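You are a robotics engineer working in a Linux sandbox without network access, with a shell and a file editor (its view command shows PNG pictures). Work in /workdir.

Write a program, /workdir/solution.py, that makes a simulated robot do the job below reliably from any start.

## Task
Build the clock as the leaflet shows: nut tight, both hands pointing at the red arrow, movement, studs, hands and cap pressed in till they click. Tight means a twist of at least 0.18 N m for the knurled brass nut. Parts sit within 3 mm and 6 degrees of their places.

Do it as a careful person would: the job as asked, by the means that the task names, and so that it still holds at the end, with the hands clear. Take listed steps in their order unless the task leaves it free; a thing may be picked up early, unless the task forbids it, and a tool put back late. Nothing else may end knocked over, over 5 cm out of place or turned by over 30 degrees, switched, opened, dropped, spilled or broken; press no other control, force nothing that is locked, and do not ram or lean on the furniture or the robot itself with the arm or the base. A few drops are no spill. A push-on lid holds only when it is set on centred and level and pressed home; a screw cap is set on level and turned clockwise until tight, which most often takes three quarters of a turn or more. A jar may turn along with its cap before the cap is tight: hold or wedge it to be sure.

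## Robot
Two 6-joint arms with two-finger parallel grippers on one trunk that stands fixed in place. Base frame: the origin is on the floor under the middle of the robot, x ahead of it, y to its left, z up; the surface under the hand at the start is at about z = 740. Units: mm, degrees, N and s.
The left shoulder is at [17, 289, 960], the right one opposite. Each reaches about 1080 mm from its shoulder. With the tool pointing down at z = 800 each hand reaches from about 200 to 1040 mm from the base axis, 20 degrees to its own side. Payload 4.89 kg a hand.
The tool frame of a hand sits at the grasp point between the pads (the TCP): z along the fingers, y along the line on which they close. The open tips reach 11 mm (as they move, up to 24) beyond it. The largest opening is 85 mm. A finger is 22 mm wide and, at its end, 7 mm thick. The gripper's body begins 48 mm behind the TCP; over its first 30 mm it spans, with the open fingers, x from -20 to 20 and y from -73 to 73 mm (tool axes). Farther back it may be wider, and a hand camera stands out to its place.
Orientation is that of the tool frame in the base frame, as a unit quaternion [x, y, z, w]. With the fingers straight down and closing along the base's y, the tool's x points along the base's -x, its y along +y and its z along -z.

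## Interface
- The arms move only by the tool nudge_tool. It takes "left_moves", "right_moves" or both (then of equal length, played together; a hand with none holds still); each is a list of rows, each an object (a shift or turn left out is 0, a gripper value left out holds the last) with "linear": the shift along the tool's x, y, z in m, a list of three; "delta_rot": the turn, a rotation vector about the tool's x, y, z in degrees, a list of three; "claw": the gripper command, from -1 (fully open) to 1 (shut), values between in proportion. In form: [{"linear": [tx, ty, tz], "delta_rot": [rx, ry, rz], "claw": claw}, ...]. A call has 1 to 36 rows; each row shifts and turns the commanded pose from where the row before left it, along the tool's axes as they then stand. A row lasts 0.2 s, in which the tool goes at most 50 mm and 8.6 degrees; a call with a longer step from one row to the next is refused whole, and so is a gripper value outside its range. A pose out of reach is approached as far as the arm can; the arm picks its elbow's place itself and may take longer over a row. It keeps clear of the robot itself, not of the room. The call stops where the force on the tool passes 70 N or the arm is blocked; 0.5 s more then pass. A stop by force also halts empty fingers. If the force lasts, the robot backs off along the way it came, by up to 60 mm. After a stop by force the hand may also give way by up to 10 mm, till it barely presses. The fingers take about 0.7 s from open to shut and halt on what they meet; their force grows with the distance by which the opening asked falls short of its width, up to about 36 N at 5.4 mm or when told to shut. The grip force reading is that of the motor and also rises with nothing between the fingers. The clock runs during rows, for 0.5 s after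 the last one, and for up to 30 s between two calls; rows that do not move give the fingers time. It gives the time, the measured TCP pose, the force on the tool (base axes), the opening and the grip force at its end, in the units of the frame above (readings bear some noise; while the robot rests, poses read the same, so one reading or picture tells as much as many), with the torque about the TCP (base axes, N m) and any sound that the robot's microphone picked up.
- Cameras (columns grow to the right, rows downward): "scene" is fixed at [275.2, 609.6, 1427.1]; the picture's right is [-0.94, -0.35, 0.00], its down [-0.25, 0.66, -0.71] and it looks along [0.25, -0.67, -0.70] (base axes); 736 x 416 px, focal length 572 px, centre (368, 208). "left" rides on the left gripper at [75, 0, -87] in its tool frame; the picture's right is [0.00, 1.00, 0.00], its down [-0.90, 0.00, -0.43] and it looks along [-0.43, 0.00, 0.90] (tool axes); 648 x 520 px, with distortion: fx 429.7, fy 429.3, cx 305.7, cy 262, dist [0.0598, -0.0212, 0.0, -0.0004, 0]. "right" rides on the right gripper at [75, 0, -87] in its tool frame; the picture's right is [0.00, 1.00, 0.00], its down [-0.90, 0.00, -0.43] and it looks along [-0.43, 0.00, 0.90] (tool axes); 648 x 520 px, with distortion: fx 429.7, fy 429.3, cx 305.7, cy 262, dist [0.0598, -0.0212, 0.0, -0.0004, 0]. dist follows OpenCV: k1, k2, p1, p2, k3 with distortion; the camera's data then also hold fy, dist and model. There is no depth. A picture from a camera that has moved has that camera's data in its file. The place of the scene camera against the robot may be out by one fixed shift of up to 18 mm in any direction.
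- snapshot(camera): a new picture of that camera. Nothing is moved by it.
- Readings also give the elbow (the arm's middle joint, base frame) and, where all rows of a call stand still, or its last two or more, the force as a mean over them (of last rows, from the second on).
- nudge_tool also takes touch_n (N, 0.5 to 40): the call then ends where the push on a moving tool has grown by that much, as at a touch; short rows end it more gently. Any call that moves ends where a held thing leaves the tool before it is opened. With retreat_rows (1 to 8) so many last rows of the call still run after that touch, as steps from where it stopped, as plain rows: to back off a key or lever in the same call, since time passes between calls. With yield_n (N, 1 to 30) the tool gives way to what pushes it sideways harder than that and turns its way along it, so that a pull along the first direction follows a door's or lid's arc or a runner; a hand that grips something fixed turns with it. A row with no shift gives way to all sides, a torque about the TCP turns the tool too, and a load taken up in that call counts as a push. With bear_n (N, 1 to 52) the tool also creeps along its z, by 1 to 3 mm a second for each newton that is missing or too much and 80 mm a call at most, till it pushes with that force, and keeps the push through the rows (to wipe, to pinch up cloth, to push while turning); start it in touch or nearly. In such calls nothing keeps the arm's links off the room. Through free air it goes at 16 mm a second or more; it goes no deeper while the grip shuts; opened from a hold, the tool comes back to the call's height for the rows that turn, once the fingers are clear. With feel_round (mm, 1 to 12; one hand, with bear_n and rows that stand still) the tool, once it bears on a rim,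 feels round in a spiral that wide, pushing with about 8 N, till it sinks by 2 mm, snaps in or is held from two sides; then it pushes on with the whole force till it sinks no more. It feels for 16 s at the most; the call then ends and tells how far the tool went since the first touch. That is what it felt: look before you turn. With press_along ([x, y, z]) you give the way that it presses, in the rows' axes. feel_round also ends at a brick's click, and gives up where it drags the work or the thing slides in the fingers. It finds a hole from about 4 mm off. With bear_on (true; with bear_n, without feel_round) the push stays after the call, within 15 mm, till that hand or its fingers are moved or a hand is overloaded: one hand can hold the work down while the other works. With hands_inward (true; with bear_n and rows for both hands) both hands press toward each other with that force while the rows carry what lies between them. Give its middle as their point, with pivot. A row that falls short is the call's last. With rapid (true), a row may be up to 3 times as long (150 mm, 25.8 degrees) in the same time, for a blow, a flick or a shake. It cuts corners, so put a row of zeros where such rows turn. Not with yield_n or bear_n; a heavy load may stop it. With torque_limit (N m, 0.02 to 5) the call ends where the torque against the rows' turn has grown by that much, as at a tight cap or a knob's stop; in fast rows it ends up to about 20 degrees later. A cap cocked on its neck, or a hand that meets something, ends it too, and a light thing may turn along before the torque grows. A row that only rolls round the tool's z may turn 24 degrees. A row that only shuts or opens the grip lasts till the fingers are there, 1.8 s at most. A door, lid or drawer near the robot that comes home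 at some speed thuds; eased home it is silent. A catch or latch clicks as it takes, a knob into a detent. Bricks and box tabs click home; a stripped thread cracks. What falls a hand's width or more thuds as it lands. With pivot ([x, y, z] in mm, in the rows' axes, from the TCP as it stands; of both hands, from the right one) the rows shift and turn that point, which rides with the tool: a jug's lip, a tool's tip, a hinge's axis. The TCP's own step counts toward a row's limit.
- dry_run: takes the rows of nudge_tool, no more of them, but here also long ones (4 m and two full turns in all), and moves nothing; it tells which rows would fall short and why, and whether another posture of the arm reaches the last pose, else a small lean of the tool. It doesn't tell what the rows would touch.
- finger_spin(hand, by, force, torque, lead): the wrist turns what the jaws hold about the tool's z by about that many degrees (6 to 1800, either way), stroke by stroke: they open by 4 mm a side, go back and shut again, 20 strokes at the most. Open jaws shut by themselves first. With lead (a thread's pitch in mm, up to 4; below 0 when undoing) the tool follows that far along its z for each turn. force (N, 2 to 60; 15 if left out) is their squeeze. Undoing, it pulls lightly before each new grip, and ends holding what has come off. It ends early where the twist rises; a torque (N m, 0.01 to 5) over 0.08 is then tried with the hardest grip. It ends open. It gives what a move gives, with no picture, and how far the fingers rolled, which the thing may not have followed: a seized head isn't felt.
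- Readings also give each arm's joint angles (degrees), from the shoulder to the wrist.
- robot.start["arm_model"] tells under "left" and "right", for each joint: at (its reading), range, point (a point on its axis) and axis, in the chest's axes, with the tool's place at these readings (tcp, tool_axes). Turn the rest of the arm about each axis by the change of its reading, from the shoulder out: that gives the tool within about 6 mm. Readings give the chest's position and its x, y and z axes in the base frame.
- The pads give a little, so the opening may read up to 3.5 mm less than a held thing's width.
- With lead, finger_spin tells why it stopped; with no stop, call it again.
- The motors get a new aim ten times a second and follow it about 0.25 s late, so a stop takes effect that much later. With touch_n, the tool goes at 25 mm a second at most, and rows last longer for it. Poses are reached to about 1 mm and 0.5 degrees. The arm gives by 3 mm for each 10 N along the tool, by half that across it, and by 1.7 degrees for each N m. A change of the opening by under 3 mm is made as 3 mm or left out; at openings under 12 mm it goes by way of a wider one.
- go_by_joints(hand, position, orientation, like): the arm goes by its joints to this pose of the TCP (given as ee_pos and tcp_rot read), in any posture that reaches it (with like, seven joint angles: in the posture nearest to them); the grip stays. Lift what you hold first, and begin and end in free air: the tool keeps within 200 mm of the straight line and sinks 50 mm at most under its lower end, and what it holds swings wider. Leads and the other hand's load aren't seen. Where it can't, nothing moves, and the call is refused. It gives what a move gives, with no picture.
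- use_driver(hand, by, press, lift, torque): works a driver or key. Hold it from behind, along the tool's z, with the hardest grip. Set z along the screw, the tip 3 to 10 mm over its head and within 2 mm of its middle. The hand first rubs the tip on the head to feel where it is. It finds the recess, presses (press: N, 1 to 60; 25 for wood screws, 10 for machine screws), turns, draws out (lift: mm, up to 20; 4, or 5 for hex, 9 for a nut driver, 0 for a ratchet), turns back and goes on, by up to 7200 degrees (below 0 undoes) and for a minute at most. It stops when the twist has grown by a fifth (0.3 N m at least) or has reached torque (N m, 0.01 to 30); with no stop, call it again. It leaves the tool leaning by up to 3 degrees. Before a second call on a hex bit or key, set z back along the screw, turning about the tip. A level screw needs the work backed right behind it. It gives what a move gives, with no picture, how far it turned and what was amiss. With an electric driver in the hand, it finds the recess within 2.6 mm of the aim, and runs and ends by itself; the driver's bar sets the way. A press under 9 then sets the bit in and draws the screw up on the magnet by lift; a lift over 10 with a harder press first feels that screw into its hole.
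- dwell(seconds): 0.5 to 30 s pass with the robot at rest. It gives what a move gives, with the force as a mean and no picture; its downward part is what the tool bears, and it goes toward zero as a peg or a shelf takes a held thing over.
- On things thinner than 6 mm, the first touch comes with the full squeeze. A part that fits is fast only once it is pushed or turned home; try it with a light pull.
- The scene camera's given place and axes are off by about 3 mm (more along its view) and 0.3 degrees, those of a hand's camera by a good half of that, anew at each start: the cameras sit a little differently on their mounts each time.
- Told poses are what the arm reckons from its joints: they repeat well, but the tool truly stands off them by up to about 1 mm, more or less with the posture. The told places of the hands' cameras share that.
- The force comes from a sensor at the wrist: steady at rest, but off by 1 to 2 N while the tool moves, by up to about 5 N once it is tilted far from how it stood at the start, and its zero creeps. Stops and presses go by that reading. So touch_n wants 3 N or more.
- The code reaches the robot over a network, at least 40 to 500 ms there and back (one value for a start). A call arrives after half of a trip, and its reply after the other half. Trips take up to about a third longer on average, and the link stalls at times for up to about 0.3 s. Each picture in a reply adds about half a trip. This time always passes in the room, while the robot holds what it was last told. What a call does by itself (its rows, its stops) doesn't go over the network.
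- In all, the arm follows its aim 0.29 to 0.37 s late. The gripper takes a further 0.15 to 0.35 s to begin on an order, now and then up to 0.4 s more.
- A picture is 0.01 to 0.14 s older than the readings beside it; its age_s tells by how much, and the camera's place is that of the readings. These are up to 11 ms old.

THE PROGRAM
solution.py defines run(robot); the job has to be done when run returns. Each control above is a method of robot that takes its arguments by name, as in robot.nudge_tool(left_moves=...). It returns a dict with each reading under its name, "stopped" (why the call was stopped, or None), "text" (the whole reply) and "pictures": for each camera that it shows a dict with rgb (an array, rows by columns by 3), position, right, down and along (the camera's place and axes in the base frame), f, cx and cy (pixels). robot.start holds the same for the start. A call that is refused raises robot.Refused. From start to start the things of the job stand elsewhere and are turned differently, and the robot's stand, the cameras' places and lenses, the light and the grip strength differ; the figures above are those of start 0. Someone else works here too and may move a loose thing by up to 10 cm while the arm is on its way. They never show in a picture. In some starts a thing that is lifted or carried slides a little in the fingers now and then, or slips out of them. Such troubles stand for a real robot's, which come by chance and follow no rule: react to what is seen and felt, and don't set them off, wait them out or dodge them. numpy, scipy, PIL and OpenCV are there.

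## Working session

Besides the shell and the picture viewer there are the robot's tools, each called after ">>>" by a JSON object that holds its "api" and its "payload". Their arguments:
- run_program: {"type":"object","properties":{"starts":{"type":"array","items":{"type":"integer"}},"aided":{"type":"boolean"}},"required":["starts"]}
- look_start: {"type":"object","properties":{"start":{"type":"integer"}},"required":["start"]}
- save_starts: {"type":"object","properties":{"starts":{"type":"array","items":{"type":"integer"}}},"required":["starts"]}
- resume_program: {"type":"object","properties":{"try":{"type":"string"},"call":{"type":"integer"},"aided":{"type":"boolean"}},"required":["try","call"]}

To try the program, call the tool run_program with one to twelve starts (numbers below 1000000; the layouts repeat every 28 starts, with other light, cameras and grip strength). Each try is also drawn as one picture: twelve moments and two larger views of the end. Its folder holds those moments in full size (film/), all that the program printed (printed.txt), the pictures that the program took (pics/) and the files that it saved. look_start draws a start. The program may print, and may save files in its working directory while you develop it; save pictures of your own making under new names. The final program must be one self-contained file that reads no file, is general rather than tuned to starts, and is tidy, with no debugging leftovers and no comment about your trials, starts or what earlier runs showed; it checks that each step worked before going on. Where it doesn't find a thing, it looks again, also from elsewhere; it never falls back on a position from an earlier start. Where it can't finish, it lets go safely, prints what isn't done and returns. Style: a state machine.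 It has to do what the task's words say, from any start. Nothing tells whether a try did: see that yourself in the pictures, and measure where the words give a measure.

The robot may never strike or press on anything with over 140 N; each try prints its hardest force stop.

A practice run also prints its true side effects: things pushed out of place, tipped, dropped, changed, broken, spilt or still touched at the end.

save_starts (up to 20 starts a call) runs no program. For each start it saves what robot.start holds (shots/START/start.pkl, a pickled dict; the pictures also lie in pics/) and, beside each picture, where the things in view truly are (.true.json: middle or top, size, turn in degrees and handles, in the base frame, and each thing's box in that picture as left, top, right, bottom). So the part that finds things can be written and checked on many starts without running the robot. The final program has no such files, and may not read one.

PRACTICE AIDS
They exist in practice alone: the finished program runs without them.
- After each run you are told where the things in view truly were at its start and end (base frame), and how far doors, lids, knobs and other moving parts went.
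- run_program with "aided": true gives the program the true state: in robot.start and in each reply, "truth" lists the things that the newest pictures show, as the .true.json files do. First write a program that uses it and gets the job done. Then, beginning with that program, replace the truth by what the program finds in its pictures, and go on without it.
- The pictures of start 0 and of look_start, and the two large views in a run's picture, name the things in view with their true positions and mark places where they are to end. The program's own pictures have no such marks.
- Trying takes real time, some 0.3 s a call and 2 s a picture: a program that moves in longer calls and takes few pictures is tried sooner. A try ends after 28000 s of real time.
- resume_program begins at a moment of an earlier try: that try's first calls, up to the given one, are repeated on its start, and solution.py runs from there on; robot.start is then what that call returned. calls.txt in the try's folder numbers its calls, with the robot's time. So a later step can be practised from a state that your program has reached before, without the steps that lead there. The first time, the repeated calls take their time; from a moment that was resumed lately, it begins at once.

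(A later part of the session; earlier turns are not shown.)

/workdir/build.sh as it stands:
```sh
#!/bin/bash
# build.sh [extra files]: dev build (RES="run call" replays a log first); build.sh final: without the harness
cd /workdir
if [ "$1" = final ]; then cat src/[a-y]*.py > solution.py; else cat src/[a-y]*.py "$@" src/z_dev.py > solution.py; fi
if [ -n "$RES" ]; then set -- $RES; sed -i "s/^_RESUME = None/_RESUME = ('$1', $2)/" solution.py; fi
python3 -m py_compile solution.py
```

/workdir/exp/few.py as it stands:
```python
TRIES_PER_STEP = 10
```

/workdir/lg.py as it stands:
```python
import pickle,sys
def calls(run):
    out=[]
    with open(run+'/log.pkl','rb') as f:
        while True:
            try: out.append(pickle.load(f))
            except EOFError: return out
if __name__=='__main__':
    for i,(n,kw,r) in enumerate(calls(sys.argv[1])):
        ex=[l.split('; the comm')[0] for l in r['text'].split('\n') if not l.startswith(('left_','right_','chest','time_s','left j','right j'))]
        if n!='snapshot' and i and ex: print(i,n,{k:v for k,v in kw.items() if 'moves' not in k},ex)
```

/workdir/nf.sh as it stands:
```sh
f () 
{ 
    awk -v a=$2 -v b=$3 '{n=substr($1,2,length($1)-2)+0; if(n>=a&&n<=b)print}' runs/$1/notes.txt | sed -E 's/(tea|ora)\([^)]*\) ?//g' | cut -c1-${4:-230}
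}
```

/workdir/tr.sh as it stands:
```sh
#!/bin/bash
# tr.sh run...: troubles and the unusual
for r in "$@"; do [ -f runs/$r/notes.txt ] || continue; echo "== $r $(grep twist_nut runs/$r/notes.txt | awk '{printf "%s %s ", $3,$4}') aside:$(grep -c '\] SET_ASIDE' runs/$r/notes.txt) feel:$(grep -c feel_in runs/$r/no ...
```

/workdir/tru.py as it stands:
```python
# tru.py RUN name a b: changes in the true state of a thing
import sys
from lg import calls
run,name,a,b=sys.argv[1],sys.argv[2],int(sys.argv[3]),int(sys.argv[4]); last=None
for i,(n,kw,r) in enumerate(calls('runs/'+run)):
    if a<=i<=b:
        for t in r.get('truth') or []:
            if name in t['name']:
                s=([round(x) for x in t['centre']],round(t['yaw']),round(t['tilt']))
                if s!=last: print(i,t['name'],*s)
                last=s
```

```bash
cd /workdir; cat > tq.sh <<'EOF'
#!/bin/bash
./tr.sh "$@" | grep -v 'slipped out\|Not done: teal 12, teal 3, teal 6, teal 9, orange 1, orange 2, orange 4' | awk '{k=$0; sub(/^\[[0-9]*\] /,"",k); if(k==p){n++}else{ if(n)print "   (x" n+1 ")"; n=0; print}; p=k}'
for r in "$@"; do echo -n "$r drops $(grep -c DROP runs/$r/notes.txt) slips $(grep -c 'slipped out' runs/$r/notes.txt) $(grep '\] FINISH' runs/$r/notes.txt | cut -d' ' -f3-4) clicks $(python3 -c "
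from lg import calls
print(sum('snap' in l for n,k,r in calls('runs/$r') for l in r.get('text','').splitlines() if l.startswith('heard')))"); "; done; echo
EOF
chmod +x tq.sh; ./tq.sh 038_start{3,5,8,10,13,16,20,27}; grep -h 'look_closer \(wash\|hour\|minu\|cap\|nut\)' runs/038*/notes.txt | grep -v ' t0 ' | cut -c1-120
```

```text
== 038_start3 True 0.26  aside:0 feel:0 -0.1 0.2   0
== 038_start5 True 0.21  aside:0 feel:3 -0.6 -0.1   0
[37] movement: the movement has been moved
== 038_start8 True 0.32  aside:0 feel:2 -1.0 -0.4   0
== 038_start10 True 0.32  aside:0 feel:2 -0.1 -0.4   0
[36] movement: the movement has been moved
== 038_start13 True 0.27  aside:0 feel:2 -1.9 -1.5   0
== 038_start16 True 0.28  aside:0 feel:0 -1.6 -1.0   0
== 038_start20 True 0.21  aside:0 feel:2 1.8 0.7   0
== 038_start27 True 0.30  aside:1 feel:3 2.6 1.5   0
038_start3 drops 5 slips 5 None t771 clicks 4; 038_start5 drops 5 slips 5 None t766 clicks 4; 038_start8 drops 5 slips 5 None t822 clicks 4; 038_start10 drops 5 slips 5 None t812 clicks 4; 038_start13 drops 5 slips 5 None t782 clicks 4; 038_start16 drops 5 slips 5 None t747 clicks 4; 038_start20 drops 5 slips 5 None t820 clicks 4; 038_start27 drops 5 slips 5 None t718 clicks 4; 
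[370]    look_closer cap([ 704.7 -409.4  747.8] t90 b77 m0.09)
[400]    look_closer cap([ 694.8 -347.6  747.8] t90 b65 m0.05)
```

```bash
cd /workdir; cat tw.py; python3 tw.py 038_start5 038_start20 038_start3 2>&1 | cut -c1-400
```

```text
import sys,re
from lg import calls
import numpy as np
for run in sys.argv[1:]:
    L=calls('runs/'+run)
    for i,(n,k,r) in enumerate(L):
        if abs(k.get('torque_limit',0)-0.2)<0.05 and k['torque_limit']>0.15:
            h='right' if 'right_moves' in k else 'left'
            z=L[i-1][2][h+'_torque'][2]; o=[]
            def yaw(r):
                t=[t for t in r.get('truth') or [] if 'nut' in t['name']]; return t[0]['yaw'] if t else np.nan
            j=i
            while j==i or (len(L[j][1].get(h+'_moves',[]))==3 and 'claw' not in L[j][1][h+'_moves'][0]):
                o.append('%.2f'%(L[j][2][h+'_torque'][2]-z)+('/%.0f'%yaw(L[j][2]) if yaw(L[j][2])==yaw(L[j][2]) else '')); j+=1
            print(run[4:],'grip %.0f'%L[i-2][2][h+'_grasp_force'],'zero %.2f'%z,'Fz %.0f'%L[i-1][2][h+'_wrist_force'][2],re.search(r'row \d+',r['stopped']).group(0) if r['stopped'] else 'NO STOP',' '.join(o))
start5 grip 31 zero 0.00 Fz 5 row 8 -0.11 0.12 0.14 0.17 0.18 0.21 0.17 0.12 0.12 0.16 0.18
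start20 grip 33 zero -0.01 Fz 6 row 8 -0.11 0.15 0.17 0.23 0.22 0.17 0.16 0.21 0.23 0.20 0.16
start3 grip 30 zero -0.03 Fz 4 row 3 -0.16 0.18 0.22 0.20 0.21 0.21 0.22 0.26 0.29
```

```bash
cd /workdir; cp -r src src_038; ./build.sh exp/drop.py exp/trace.py exp/few.py
```

```text
(no output)
```

>>> {"api": "run_program", "payload": {"starts": [0,1,2,4,7,9,11,13], "aided": true}}

```text
start 0: the program ran to its end; ended at 381 s after 142 calls; force stops 0; side effects: none; picture: runs/039_start0/film.png
truly, at the start (base frame, mm): marbled clock dial middle [656.0, -22.0, 748.0], turned 179.0 degrees; yellow centre cover middle [690.0, 269.0, 745.0], turned 112.0 degrees; steel washer middle [709.0, -291.0, 758.0], turned -80.0 degrees; small orange stud middle [473.0, 234.0, 748.0], turned -94.0 degrees; large teal stud middle [454.0, 76.0, 750.0], turned -92.0 degrees; small orange stud middle [496.0, 138.0, 748.0], turned 57.0 degrees; small orange stud middle [558.0, 288.0, 748.0], turned 142.0 degrees; small orange stud middle [625.0, 186.0, 748.0], turned 29.0 degrees; large teal stud middle [583.0, 138.0, 760.0], turned -90.0 degrees; small orange stud middle [436.0, -141.0, 750.0], turned 143.0 degrees; small orange stud middle [541.0, -220.0, 760.0], turned -90.0 degrees; large teal stud middle [488.0, -285.0, 750.0], turned 53.0 degrees; large teal stud middle [583.0, -178.0, 760.0], turned -90.0 degrees; small orange stud middle [583.0, -220.0, 760.0], turned -90.0 degrees; small orange stud middle [616.0, -259.0, 748.0], turned -166.0 degrees; clock movement middle [723.0, 139.0, 758.0], turned -15.0 degrees
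truly, at the end (base frame, mm): marbled clock dial middle [656.0, -22.0, 748.0], turned 179.0 degrees; yellow centre cover middle [690.0, 269.0, 745.0], turned 112.0 degrees; steel washer middle [709.0, -291.0, 758.0], turned -80.0 degrees; small orange stud middle [625.0, 186.0, 748.0], turned 29.0 degrees; small orange stud middle [436.0, -141.0, 750.0], turned 143.0 degrees; small orange stud middle [541.0, -220.0, 760.0], turned -90.0 degrees; large teal stud middle [488.0, -285.0, 750.0], turned 53.0 degrees; large teal stud middle [583.0, -178.0, 760.0], turned -90.0 degrees; small orange stud middle [583.0, -220.0, 760.0], turned -90.0 degrees; small orange stud middle [616.0, -259.0, 748.0], turned -166.0 degrees; clock movement middle [680.0, -8.0, 766.0], turned 96.0 degrees; knurled brass nut middle [403.0, -306.0, 744.0], turned 122.0 degrees; short hour hand middle [683.0, -192.0, 759.0], turned -80.0 degrees; long minute hand middle [701.0, -234.0, 759.0], turned -80.0 degrees; red end cap middle [678.0, -348.0, 746.0], turned 140.0 degrees; long white wall middle [620.0, 425.0, 774.0], turned -90.0 degrees
real time 952 s, cpu 241 s

start 1: the program ran to its end; ended at 336 s after 135 calls; force stops 0; side effects: none; picture: runs/039_start1/film.png
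truly, at the start (base frame, mm): marbled clock dial middle [572.0, 23.0, 748.0], turned -90.0 degrees; yellow centre cover middle [402.0, 67.0, 745.0], turned -56.0 degrees; steel washer middle [675.0, -215.0, 758.0], turned -90.0 degrees; small orange stud middle [488.0, 303.0, 748.0], turned -54.0 degrees; large teal stud middle [401.0, 192.0, 750.0], turned 75.0 degrees; small orange stud middle [362.0, 120.0, 748.0], turned -8.0 degrees; small orange stud middle [619.0, 260.0, 748.0], turned 116.0 degrees; small orange stud middle [583.0, 230.0, 760.0], turned -90.0 degrees; large teal stud middle [679.0, 161.0, 750.0], turned 72.0 degrees; small orange stud middle [474.0, -132.0, 748.0], turned 144.0 degrees; small orange stud middle [542.0, -167.0, 760.0], turned -81.0 degrees; large teal stud middle [481.0, -302.0, 750.0], turned 8.0 degrees; large teal stud middle [576.0, -118.0, 760.0], turned -81.0 degrees; small orange stud middle [583.0, -160.0, 760.0], turned -81.0 degrees; small orange stud middle [590.0, -201.0, 760.0], turned -81.0 degrees; clock movement middle [773.0, 185.0, 766.0], turned -69.0 degrees
truly, at the end (base frame, mm): marbled clock dial middle [572.0, 23.0, 748.0], turned -90.0 degrees; yellow centre cover middle [402.0, 67.0, 745.0], turned -56.0 degrees; steel washer middle [675.0, -215.0, 758.0], turned -90.0 degrees; small orange stud middle [488.0, 303.0, 748.0], turned -54.0 degrees; large teal stud middle [401.0, 192.0, 750.0], turned 75.0 degrees; small orange stud middle [362.0, 120.0, 748.0], turned -8.0 degrees; small orange stud middle [619.0, 260.0, 748.0], turned 116.0 degrees; small orange stud middle [583.0, 230.0, 760.0], turned -90.0 degrees; large teal stud middle [679.0, 161.0, 750.0], turned 72.0 degrees; small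 orange stud middle [474.0, -132.0, 748.0], turned 144.0 degrees; small orange stud middle [542.0, -167.0, 760.0], turned -81.0 degrees; large teal stud middle [481.0, -302.0, 750.0], turned 8.0 degrees; large teal stud middle [576.0, -118.0, 760.0], turned -81.0 degrees; small orange stud middle [583.0, -160.0, 760.0], turned -81.0 degrees; small orange stud middle [590.0, -201.0, 760.0], turned -81.0 degrees; clock movement middle [576.0, 22.0, 777.0], turned -94.0 degrees
real time 839 s, cpu 251 s

start 2: the program ran to its end; ended at 511 s after 191 calls; force stops 0; side effects: none; picture: runs/039_start2/film.png
truly, at the start (base frame, mm): marbled clock dial middle [702.0, -34.0, 748.0], turned -85.0 degrees; yellow centre cover middle [442.0, 274.0, 745.0], turned 109.0 degrees; steel washer middle [714.0, -294.0, 758.0], turned -90.0 degrees; small orange stud middle [480.0, 251.0, 748.0], turned -79.0 degrees; large teal stud middle [481.0, 118.0, 760.0], turned -106.0 degrees; small orange stud middle [449.0, 48.0, 748.0], turned -108.0 degrees; small orange stud middle [634.0, 196.0, 748.0], turned 150.0 degrees; small orange stud middle [521.0, 106.0, 760.0], turned -106.0 degrees; large teal stud middle [619.0, 145.0, 750.0], turned -51.0 degrees; small orange stud middle [495.0, -177.0, 748.0], turned -65.0 degrees; small orange stud middle [541.0, -220.0, 760.0], turned -90.0 degrees; large teal stud middle [579.0, -319.0, 750.0], turned -148.0 degrees; large teal stud middle [583.0, -178.0, 760.0], turned -90.0 degrees; small orange stud middle [618.0, -245.0, 748.0], turned 91.0 degrees; small orange stud middle [583.0, -262.0, 760.0], turned -90.0 degrees; clock movement middle [760.0, 190.0, 758.0], turned 66.0 degrees
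truly, at the end (base frame, mm): marbled clock dial middle [702.0, -34.0, 748.0], turned -85.0 degrees; steel washer middle [714.0, -294.0, 758.0], turned -90.0 degrees; small orange stud middle [480.0, 251.0, 748.0], turned -79.0 degrees; large teal stud middle [481.0, 118.0, 760.0], turned -106.0 degrees; small orange stud middle [449.0, 48.0, 748.0], turned -108.0 degrees; small orange stud middle [634.0, 196.0, 748.0], turned 150.0 degrees; small orange stud middle [521.0, 106.0, 760.0], turned -106.0 degrees; large teal stud middle [619.0, 145.0, 750.0], turned -51.0 degrees; small orange stud middle [495.0, -177.0, 748.0], turned -65.0 degrees; small orange stud middle [541.0, -220.0, 760.0], turned -90.0 degrees; large teal stud middle [579.0, -319.0, 750.0], turned -148.0 degrees; large teal stud middle [583.0, -178.0, 760.0], turned -90.0 degrees; small orange stud middle [618.0, -245.0, 748.0], turned 91.0 degrees; small orange stud middle [583.0, -262.0, 760.0], turned -90.0 degrees; clock movement middle [716.0, -47.0, 763.0], turned -138.0 degrees; knurled brass nut middle [626.0, -432.0, 744.0], turned 2.0 degrees
real time 1319 s, cpu 411 s

start 4: the program ran to its end; ended at 1032 s after 482 calls; force stops 0; side effects: none; picture: runs/039_start4/film.png
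truly, at the start (base frame, mm): marbled clock dial middle [634.0, 36.0, 748.0], turned -86.0 degrees; yellow centre cover middle [738.0, 285.0, 745.0], turned -94.0 degrees; steel washer middle [685.0, -234.0, 758.0], turned -95.0 degrees; small orange stud middle [551.0, 318.0, 748.0], turned -42.0 degrees; large teal stud middle [496.0, 264.0, 760.0], turned -119.0 degrees; small orange stud middle [498.0, 155.0, 748.0], turned 44.0 degrees; small orange stud middle [712.0, 293.0, 758.0], turned -130.0 degrees; small orange stud middle [568.0, 232.0, 748.0], turned -164.0 degrees; large teal stud middle [633.0, 219.0, 750.0], turned 44.0 degrees; small orange stud middle [539.0, -115.0, 748.0], turned -143.0 degrees; small orange stud middle [487.0, -191.0, 748.0], turned 91.0 degrees; large teal stud middle [562.0, -281.0, 750.0], turned 178.0 degrees; large teal stud middle [598.0, -144.0, 760.0], turned -90.0 degrees; small orange stud middle [598.0, -186.0, 760.0], turned -90.0 degrees; small orange stud middle [599.0, -228.0, 760.0], turned -90.0 degrees; clock movement middle [716.0, 199.0, 758.0], turned 0.0 degrees
truly, at the end (base frame, mm): marbled clock dial middle [634.0, 36.0, 748.0], turned -87.0 degrees; yellow centre cover middle [633.0, 36.0, 762.0], turned 153.0 degrees; small orange stud middle [551.0, 318.0, 748.0], turned -42.0 degrees; large teal stud middle [496.0, 264.0, 760.0], turned -119.0 degrees; small orange stud middle [498.0, 155.0, 748.0], turned 44.0 degrees; small orange stud middle [711.0, 205.0, 748.0], turned -138.0 degrees; small orange stud middle [568.0, 232.0, 748.0], turned -164.0 degrees; large teal stud middle [633.0, 219.0, 750.0], turned 44.0 degrees; small orange stud middle [539.0, -115.0, 748.0], turned -143.0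 degrees; small orange stud middle [487.0, -191.0, 748.0], turned 91.0 degrees; large teal stud middle [562.0, -281.0, 750.0], turned 178.0 degrees; large teal stud middle [598.0, -144.0, 760.0], turned -90.0 degrees; small orange stud middle [598.0, -186.0, 760.0], turned -90.0 degrees; small orange stud middle [599.0, -228.0, 760.0], turned -90.0 degrees; clock movement middle [634.0, 36.0, 773.0], turned -87.0 degrees; knurled brass nut middle [634.0, 36.0, 774.0], turned 115.0 degrees
real time 1761 s, cpu 235 s

start 7: the program ran to its end; ended at 1432 s after 622 calls; force stops 0; side effects: none; picture: runs/039_start7/film.png
truly, at the start (base frame, mm): marbled clock dial middle [695.0, -23.0, 748.0], turned 19.0 degrees; yellow centre cover middle [778.0, 255.0, 745.0], turned -178.0 degrees; steel washer middle [784.0, -287.0, 758.0], turned -90.0 degrees; small orange stud middle [645.0, 276.0, 748.0], turned 19.0 degrees; large teal stud middle [548.0, 133.0, 750.0], turned 2.0 degrees; small orange stud middle [596.0, 147.0, 748.0], turned -52.0 degrees; small orange stud middle [676.0, 240.0, 760.0], turned -92.0 degrees; small orange stud middle [675.0, 198.0, 760.0], turned -92.0 degrees; large teal stud middle [674.0, 156.0, 760.0], turned -92.0 degrees; small orange stud middle [588.0, -174.0, 748.0], turned 111.0 degrees; small orange stud middle [607.0, -231.0, 748.0], turned 57.0 degrees; large teal stud middle [566.0, -321.0, 750.0], turned 27.0 degrees; large teal stud middle [683.0, -178.0, 760.0], turned -90.0 degrees; small orange stud middle [683.0, -220.0, 760.0], turned -90.0 degrees; small orange stud middle [659.0, -341.0, 750.0], turned -142.0 degrees; clock movement middle [764.0, 149.0, 766.0], turned -67.0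 degrees
truly, at the end (base frame, mm): marbled clock dial middle [695.0, -22.0, 748.0], turned 17.0 degrees; yellow centre cover middle [695.0, -22.0, 762.0], turned -137.0 degrees; steel washer middle [695.0, -22.0, 769.0], turned -116.0 degrees; small orange stud middle [645.0, 276.0, 748.0], turned 19.0 degrees; large teal stud middle [548.0, 133.0, 750.0], turned 2.0 degrees; small orange stud middle [596.0, 147.0, 748.0], turned -52.0 degrees; small orange stud middle [676.0, 240.0, 760.0], turned -92.0 degrees; small orange stud middle [675.0, 198.0, 760.0], turned -92.0 degrees; large teal stud middle [674.0, 156.0, 760.0], turned -92.0 degrees; small orange stud middle [400.0, -157.0, 748.0], turned 122.0 degrees; small orange stud middle [607.0, -231.0, 748.0], turned 57.0 degrees; large teal stud middle [566.0, -321.0, 750.0], turned 27.0 degrees; large teal stud middle [683.0, -178.0, 760.0], turned -90.0 degrees; small orange stud middle [519.0, -125.0, 748.0], turned -58.0 degrees; small orange stud middle [659.0, -341.0, 750.0], turned -142.0 degrees; clock movement middle [695.0, -22.0, 773.0], turned 16.0 degrees
real time 2418 s, cpu 295 s

start 9: the program ran to its end; ended at 1034 s after 439 calls; force stops 0; side effects: none; picture: runs/039_start9/film.png
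truly, at the start (base frame, mm): marbled clock dial middle [741.0, 36.0, 748.0], turned 86.0 degrees; yellow centre cover middle [774.0, 321.0, 745.0], turned -81.0 degrees; steel washer middle [776.0, -227.0, 758.0], turned -96.0 degrees; small orange stud middle [629.0, 272.0, 760.0], turned -89.0 degrees; large teal stud middle [630.0, 230.0, 760.0], turned -89.0 degrees; small orange stud middle [570.0, 194.0, 748.0], turned 61.0 degrees; small orange stud middle [752.0, 313.0, 758.0], turned 14.0 degrees; small orange stud middle [720.0, 226.0, 748.0], turned 157.0 degrees; large teal stud middle [755.0, 181.0, 750.0], turned -137.0 degrees; small orange stud middle [595.0, -116.0, 748.0], turned 58.0 degrees; small orange stud middle [599.0, -190.0, 748.0], turned -169.0 degrees; large teal stud middle [589.0, -241.0, 750.0], turned -83.0 degrees; large teal stud middle [694.0, -109.0, 760.0], turned -91.0 degrees; small orange stud middle [693.0, -151.0, 760.0], turned -91.0 degrees; small orange stud middle [705.0, -269.0, 750.0], turned 39.0 degrees; clock movement middle [818.0, 205.0, 758.0], turned -88.0 degrees
truly, at the end (base frame, mm): marbled clock dial middle [739.0, 37.0, 748.0], turned 86.0 degrees; yellow centre cover middle [739.0, 37.0, 762.0], turned -74.0 degrees; small orange stud middle [629.0, 272.0, 760.0], turned -89.0 degrees; large teal stud middle [630.0, 230.0, 760.0], turned -89.0 degrees; small orange stud middle [570.0, 194.0, 748.0], turned 61.0 degrees; small orange stud middle [575.0, 98.0, 748.0], turned -116.0 degrees; small orange stud middle [720.0, 226.0, 748.0], turned 157.0 degrees; large teal stud middle [755.0, 181.0, 750.0], turned -137.0 degrees; small orange stud middle [595.0, -116.0, 748.0], turned 58.0 degrees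; small orange stud middle [599.0, -190.0, 748.0], turned -169.0 degrees; large teal stud middle [589.0, -241.0, 750.0], turned -83.0 degrees; large teal stud middle [579.0, -20.0, 750.0], turned -91.0 degrees; small orange stud middle [693.0, -151.0, 760.0], turned -91.0 degrees; small orange stud middle [705.0, -269.0, 750.0], turned 39.0 degrees; clock movement middle [739.0, 37.0, 773.0], turned 86.0 degrees; knurled brass nut middle [739.0, 37.0, 774.0], turned 117.0 degrees
real time 1723 s, cpu 246 s

start 11: the program ran to its end; ended at 787 s after 301 calls; force stops 0; side effects: none; picture: runs/039_start11/film.png
truly, at the start (base frame, mm): marbled clock dial middle [589.0, -16.0, 748.0], turned 85.0 degrees; yellow centre cover middle [750.0, 37.0, 745.0], turned -139.0 degrees; steel washer middle [788.0, -293.0, 758.0], turned -98.0 degrees; small orange stud middle [525.0, 207.0, 748.0], turned -79.0 degrees; large teal stud middle [589.0, 187.0, 760.0], turned -77.0 degrees; small orange stud middle [526.0, 156.0, 748.0], turned 92.0 degrees; small orange stud middle [658.0, 297.0, 748.0], turned -66.0 degrees; small orange stud middle [663.0, 199.0, 748.0], turned -180.0 degrees; large teal stud middle [640.0, 156.0, 760.0], turned -77.0 degrees; small orange stud middle [600.0, -167.0, 748.0], turned 67.0 degrees; small orange stud middle [522.0, -232.0, 750.0], turned -146.0 degrees; large teal stud middle [567.0, -298.0, 759.0], turned -5.0 degrees; large teal stud middle [666.0, -186.0, 750.0], turned -96.0 degrees; small orange stud middle [670.0, -226.0, 748.0], turned 106.0 degrees; small orange stud middle [666.0, -279.0, 750.0], turned 105.0 degrees; clock movement middle [733.0, 191.0, 766.0], turned -85.0 degrees
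truly, at the end (base frame, mm): marbled clock dial middle [589.0, -16.0, 748.0], turned 85.0 degrees; yellow centre cover middle [589.0, -15.0, 762.0], turned -63.0 degrees; steel washer middle [625.0, -28.0, 763.0], turned 128.0 degrees; small orange stud middle [525.0, 207.0, 748.0], turned -79.0 degrees; large teal stud middle [589.0, 187.0, 760.0], turned -77.0 degrees; small orange stud middle [526.0, 156.0, 748.0], turned 92.0 degrees; small orange stud middle [658.0, 297.0, 748.0], turned -66.0 degrees; small orange stud middle [663.0, 199.0, 748.0], turned -180.0 degrees; large teal stud middle [640.0, 156.0, 760.0], turned -77.0 degrees; small orange stud middle [600.0, -167.0, 748.0], turned 67.0 degrees; small orange stud middle [522.0, -232.0, 750.0], turned -146.0 degrees; large teal stud middle [567.0, -298.0, 759.0], turned -5.0 degrees; large teal stud middle [666.0, -186.0, 750.0], turned -96.0 degrees; small orange stud middle [670.0, -226.0, 748.0], turned 106.0 degrees; small orange stud middle [666.0, -279.0, 750.0], turned 105.0 degrees; clock movement middle [589.0, -16.0, 773.0], turned 86.0 degrees
real time 1415 s, cpu 278 s

start 13: the program ran to its end; ended at 500 s after 195 calls; force stops 0; side effects: none; picture: runs/039_start13/film.png
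truly, at the start (base frame, mm): marbled clock dial middle [804.0, -40.0, 748.0], turned 179.0 degrees; yellow centre cover middle [802.0, 235.0, 745.0], turned 134.0 degrees; steel washer middle [785.0, -330.0, 758.0], turned -104.0 degrees; small orange stud middle [639.0, 280.0, 748.0], turned 161.0 degrees; large teal stud middle [517.0, 108.0, 750.0], turned 161.0 degrees; small orange stud middle [588.0, 141.0, 748.0], turned 97.0 degrees; small orange stud middle [668.0, 259.0, 748.0], turned 120.0 degrees; small orange stud middle [722.0, 168.0, 748.0], turned -59.0 degrees; large teal stud middle [683.0, 138.0, 760.0], turned -90.0 degrees; small orange stud middle [572.0, -188.0, 750.0], turned 175.0 degrees; small orange stud middle [625.0, -263.0, 760.0], turned -88.0 degrees; large teal stud middle [535.0, -151.0, 750.0], turned 168.0 degrees; large teal stud middle [661.0, -77.0, 750.0], turned 70.0 degrees; small orange stud middle [667.0, -262.0, 760.0], turned -88.0 degrees; small orange stud middle [668.0, -304.0, 760.0], turned -88.0 degrees; clock movement middle [654.0, 24.0, 758.0], turned -46.0 degrees
truly, at the end (base frame, mm): marbled clock dial middle [804.0, -40.0, 748.0], turned 179.0 degrees; yellow centre cover middle [802.0, 235.0, 745.0], turned 134.0 degrees; steel washer middle [785.0, -330.0, 758.0], turned -104.0 degrees; small orange stud middle [639.0, 280.0, 748.0], turned 161.0 degrees; large teal stud middle [517.0, 108.0, 750.0], turned 161.0 degrees; small orange stud middle [588.0, 141.0, 748.0], turned 97.0 degrees; small orange stud middle [668.0, 259.0, 748.0], turned 120.0 degrees; small orange stud middle [722.0, 168.0, 748.0], turned -59.0 degrees; large teal stud middle [683.0, 138.0, 760.0], turned -90.0 degrees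; small orange stud middle [572.0, -188.0, 750.0], turned 175.0 degrees; small orange stud middle [625.0, -263.0, 760.0], turned -88.0 degrees; large teal stud middle [535.0, -151.0, 750.0], turned 168.0 degrees; large teal stud middle [661.0, -77.0, 750.0], turned 70.0 degrees; small orange stud middle [667.0, -262.0, 760.0], turned -88.0 degrees; small orange stud middle [668.0, -304.0, 760.0], turned -88.0 degrees; clock movement middle [803.0, -40.0, 780.0], turned 178.0 degrees
real time 1285 s, cpu 391 s
```

```bash
cd /workdir; ./tq.sh 039_start{0,1,2,4,7,9,11,13}; for s in 0 1 2 13; do python3 tru.py 039_start$s movement 40 400 | tail -1; done; . nf.sh; for s in 0 1 2 13; do echo == $s; f 039_start$s 45 110 170 | grep 'take_stock\|look_closer\|errand' | sed -E 's/take_stock.*(mov\([^)]*\)).*cpu/stock \1 cpu/' | head -5; done
```

```text
== 039_start0  aside:0 feel:0  [78] PRESS movement t205;[107] PRESS movement t284;[136] PRESS movement t363; 0
[83] movement: the finger tips find its seat +25 mm off its height
   (x2)
[141] movement: the finger tips find its seat +24 mm off its height
[141] Not done: movement, cover, washer, nut, teal 12, teal 3, teal 6, teal 9, orange 1, orange 2, orange 4, orange 5, orange 7, o
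== 039_start1  aside:0 feel:0  [69] PRESS movement t164;[99] PRESS movement t242;[129] PRESS movement t320; 0
[74] movement: the finger tips find its seat +9 mm off its height
   (x3)
[134] Not done: movement, cover, washer, nut, teal 12, teal 3, teal 6, teal 9, orange 1, orange 2, orange 4, orange 5, orange 7, o
== 039_start2  aside:0 feel:0   0
[82] movement: the fingers met something 16 mm too early
   (x4)
[190] Not done: movement, cover, washer, nut, teal 12, teal 3, teal 6, teal 9, orange 1, orange 2, orange 4, orange 5, orange 7, o
== 039_start4 True 0.29  aside:10 feel:0   0
== 039_start7 True 0.25  aside:11 feel:1 -1.5   0
[284] nut: it isn't on its thread
[620] minute hand: the minute hand has been moved
== 039_start9 True 0.19  aside:3 feel:1  [381] PRESS hour hand t904;[412] PRESS hour hand t972; 0
[386] hour hand: the finger tips find its seat -4 mm off its height
   (x2)
== 039_start11  aside:1 feel:1   0
[198] washer: the washer has been moved
   (x4)
[300] Not done: washer, nut, teal 12, teal 3, teal 6, teal 9, orange 1, orange 2, orange 4, orange 5, orange 7, orange 8, orange 1
== 039_start13  aside:0 feel:0   0
[82] movement: the fingers met something 29 mm too early
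[112] movement: the fingers closed to 44 mm, not to 40 mm
[142] movement: the fingers met something 28 mm too early
[172] movement: the fingers closed to 44 mm, not to 40 mm
[194] Not done: movement, cover, washer, nut, teal 12, teal 3, teal 6, teal 9, orange 1, orange 2, orange 4, orange 5, orange 7, o
039_start0 drops 1 slips 1 movement t377 clicks 0; 039_start1 drops 1 slips 1 movement t332 clicks 0; 039_start2 drops 1 slips 1 movement t477 clicks 0; 039_start4 drops 5 slips 5 hour hand clicks 1; 039_start7 drops 6 slips 7 minute hand clicks 2; 039_start9 drops 5 slips 5 hour hand clicks 1; 039_start11 drops 3 slips 3 washer t759 clicks 1; 039_start13 drops 1 slips 1 movement t466 clicks 0; 
140 clock movement [680, -8, 766] 96 107
134 clock movement [576, 22, 777] -94 16
51 clock movement [716, -47, 763] -138 100
173 clock movement [803, -40, 780] 178 25
== 0
[74]    take_stock dial [656.  -21.6 739.8] b-90.7 racks 2 rest True n=19 cov(691,268,6 t0 m0.09) mov(663,-15,36 t114 m0.33) cap(678,-348,6 t0 m0.17) nut(403,-306,4 t0 m0
[74]    errand G(right PASS_ON c16 open46 lean24 move([656.7 -17.9 779.1] t114 b27 m0.33))
[78]    look_closer move([657.3 -19.2 772.4] t108 b28 m0.25) err[-5.5 -6.2  6.3] y100 t107 cpu4
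[78]    errand None
[103]    take_stock dial [656.  -21.8 739.8] b-90.7 racks 2 rest True n=19 cov(691,269,5 t0 m0.07) mov(661,-15,36 t114 m0.31) cap(677,-348,6 t0 m0.14) nut(402,-306,4 t0 m
== 1
[65]    take_stock dial [572.   22.4 739.4] b0.2 racks 2 rest True n=19 cov(401,66,5 t0 m0.09) mov(566,20,23 t0 m0.25) cap(685,-308,7 t0 m0.06) nut(576,-280,4 t0 m0.06) h
[65]    errand G(left SET_IN c0 open19 lean0 move([565.9  20.  754.8] t0 b-105 m0.25))
[69]    look_closer move([562.5  19.2 752.7] t21 b11 m0.22) err[-7.4 -0.9 -3.4] y-91 t18 cpu5
[69]    errand None
[95]    take_stock dial [572.2  22.4 739.2] b0.2 racks 2 rest True n=19 cov(401,66,5 t0 m0.09) mov(567,20,23 t0 m0.23) cap(685,-308,7 t0 m0.07) nut(576,-280,4 t0 m0.05) h
== 2
[74]    take_stock dial [701.5 -33.8 740.2] b4.8 racks 2 rest True n=19 cov(442,274,5 t0 m0.09) mov(701,-37,16 t0 m0.38) cap(692,-384,6 t0 m0.02) nut(625,-433,4 t0 m0.06)
[74]    errand G(right SET_IN c0 open19 lean0 move([701.4 -37.1 747.8] t0 b-98 m0.38))
[78]    look_closer move([699.5 -33.6 747.8] t0 b141 m0.44) cpu4
[103]    take_stock dial [701.4 -33.8 740.2] b4.8 racks 2 rest True n=19 cov(442,273,5 t0 m0.12) mov(702,-37,16 t0 m0.41) cap(692,-383,7 t0 m0.04) nut(625,-433,4 t0 m0.06
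[103]    errand G(right SET_IN c60 open19 lean0 move([702.4 -37.2 747.9] t0 b-172 m0.41))
== 13
[74]    take_stock dial [803.6 -40.2 739.5] b-91.7 racks 2 rest True n=19 cov(802,236,5 t0 m0.07) mov(808,-44,16 t0 m0.31) cap(714,-367,7 t0 m0.07) nut(615,-393,4 t0 m0.0
[74]    errand G(right SET_IN c0 open19 lean0 move([807.6 -43.6 748. ] t0 b-100 m0.31))
[78]    look_closer move([805.6 -44.3 754.9] t0 b-75 m0.29) err[ 2.6 -4.2  2. ] y178 t23 cpu6
[103]    take_stock dial [803.6 -40.1 740. ] b-91.7 racks 2 rest True n=19 cov(802,236,5 t0 m0.07) mov(804,-43,24 t0 m0.27) cap(714,-367,7 t0 m0.07) nut(616,-393,4 t0 m0.
[103]    errand G(right SET_ASIDE c42 open50 lean0 move([804.4 -43.  755.8] t0 b-86 m0.27))
```

```bash
cd /workdir; . nf.sh; f 039_start4 335 400 130 | grep -v 'locate\|take_stock\|errand\|\] LOOK\|\] PICK' | head -22; python3 tru.py 039_start4 hour 330 400 | head -8; echo; f 039_start7 255 300 130 | grep -v 'locate\|take_stock\|errand\|\] LOOK\|\] PICK' | head -20; echo;  f 039_start7 490 530 130 | grep -v 'locate\|take_stock\|errand\|\] LOOK\|\] PICK' | head -12; echo; f 039_start9 340 386 130 | grep 'look_closer\|errand\|hour hand:' | head; python3 tru.py 039_start11 washer 160 300 | tail -2; f 039_start11 170 200 130 | grep 'look_closer\|adjust'
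```

```text
[338]    look_closer hour([ 665.8 -129.2  756. ] t0 b-6 m0.28)
[338]     G(right SET_IN c4 open27 lean10 hour([ 665.8 -129.2  756. ] t0 b-6 m0.28))
[340]    adjust [-0.2 -0.3 -0.3] m0.15
[342]    touch 5N -0.0 
[343]    grip right 16.7 37N
[344] SET_IN hour hand t770
[344]    DROP at row 2 of 6
[346] hour hand: it slipped out of the fingers
[346] RECOVER hour hand t774
[346] SURVEY hour hand t774
[372]    look_closer hour([ 640.5 -102.2  745.4] t51 b87 m0.28)
[372]     G(right SET_ASIDE c47 open26 lean0 hour([ 640.5 -102.2  745.4] t51 b87 m0.28))
[374]    adjust [-0.   0.1  0. ] m0.41
[376]    touch 5N -1.3 
[377]    grip right 7.3 37N
[378] SET_ASIDE hour hand t843
[380]    touch 4N 4.9 stop
[386]    look_closer hour([443.9 -57.6 747.3] t83 b-152 m0.15)
[386]     G(right SET_ASIDE c45 open25 lean0 hour([443.9 -57.6 747.3] t83 b-152 m0.15))
[388]    adjust [ 0.3 -0.1  0. ] m0.29
[390]    touch 5N -0.7 
[391]    grip right 7.3 37N

[256]    touch 5N -0.2 
[257]    grip right 14.4 23N
[258] SET_ASIDE nut t634
[260]    touch 4N 7.5 stop
[266]    look_closer hour([ 756.1 -184.2  758. ] t0 b-0 m0.14)
[266]     G(right SET_ASIDE c42 open27 lean0 hour([ 756.1 -184.2  758. ] t0 b-0 m0.14))
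[268]    adjust [-0.1 -0.  -0.1] m0.15
[270]    touch 5N -0.6 
[271]    grip right 16.8 23N
[272] SET_ASIDE nut t666
[274]    touch 4N 7.3 stop
[280]    look_closer nut([ 710.8 -234.6  749. ] t30 b-170 m0.34)
[280] TIGHTEN nut t687
[284]    touch 4N 0.3 
[284]    feel_top -3.71
[284] nut: it isn't on its thread
[284] RECOVER nut t700
[285] SURVEY nut t701

[490]    fit_seat hour hand m0.05 d0.4 turn -1.5
[494]    look_closer minu([480.6  -0.2 740. ] t0 b-0 m0.09)
[494]     G(right SET_IN c1 open24 lean0 minu([480.6  -0.2 740. ] t0 b-0 m0.09))
[496]    adjust [ 0.  -0.2 -0.2] m0.18
[498]    touch 5N -0.4 
[499]    grip right 14.4 23N
[500] SET_IN minute hand t1171
[500]    DROP at row 6 of 15
[502] minute hand: it slipped out of the fingers
[502] RECOVER minute hand t1176
[502] SURVEY minute hand t1176
[526]    look_closer minu([528.3 -29.3 744.8] t50 b109 m0.29)

[348]    errand G(right SET_ASIDE c42 open31 lean0 teal([ 694.3 -108.1  758. ] t0 b0 m0.11))
[353]    look_closer teal([ 694.2 -108.7  758. ] t0 b0 m0.08) err[ 0.2  0.3 -0. ] y-91 t0
[363]    errand G(right SET_ASIDE c42 open24 lean0 minu([ 754.6 -167.7  756. ] t0 b-5 m0.11))
[367]    look_closer minu([ 754.1 -167.7  756. ] t0 b-6 m0.14)
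[377]    errand None
[381]    look_closer hour([ 730.4 -104.   740. ] t0 b44 m0.16)
[381]    errand None
[386] hour hand: the finger tips find its seat -4 mm off its height
170 steel washer [788, -295, 805] -100 7
171 steel washer [625, -28, 763] 128 151
[196]    look_closer wash([626.6 -27.5 756. ] t0 b0 m0.35) err[ 1.6  0.5 -5.5] y128 t151
[198]    adjust [ 0.2 -0.  -0.2] m0.80
```

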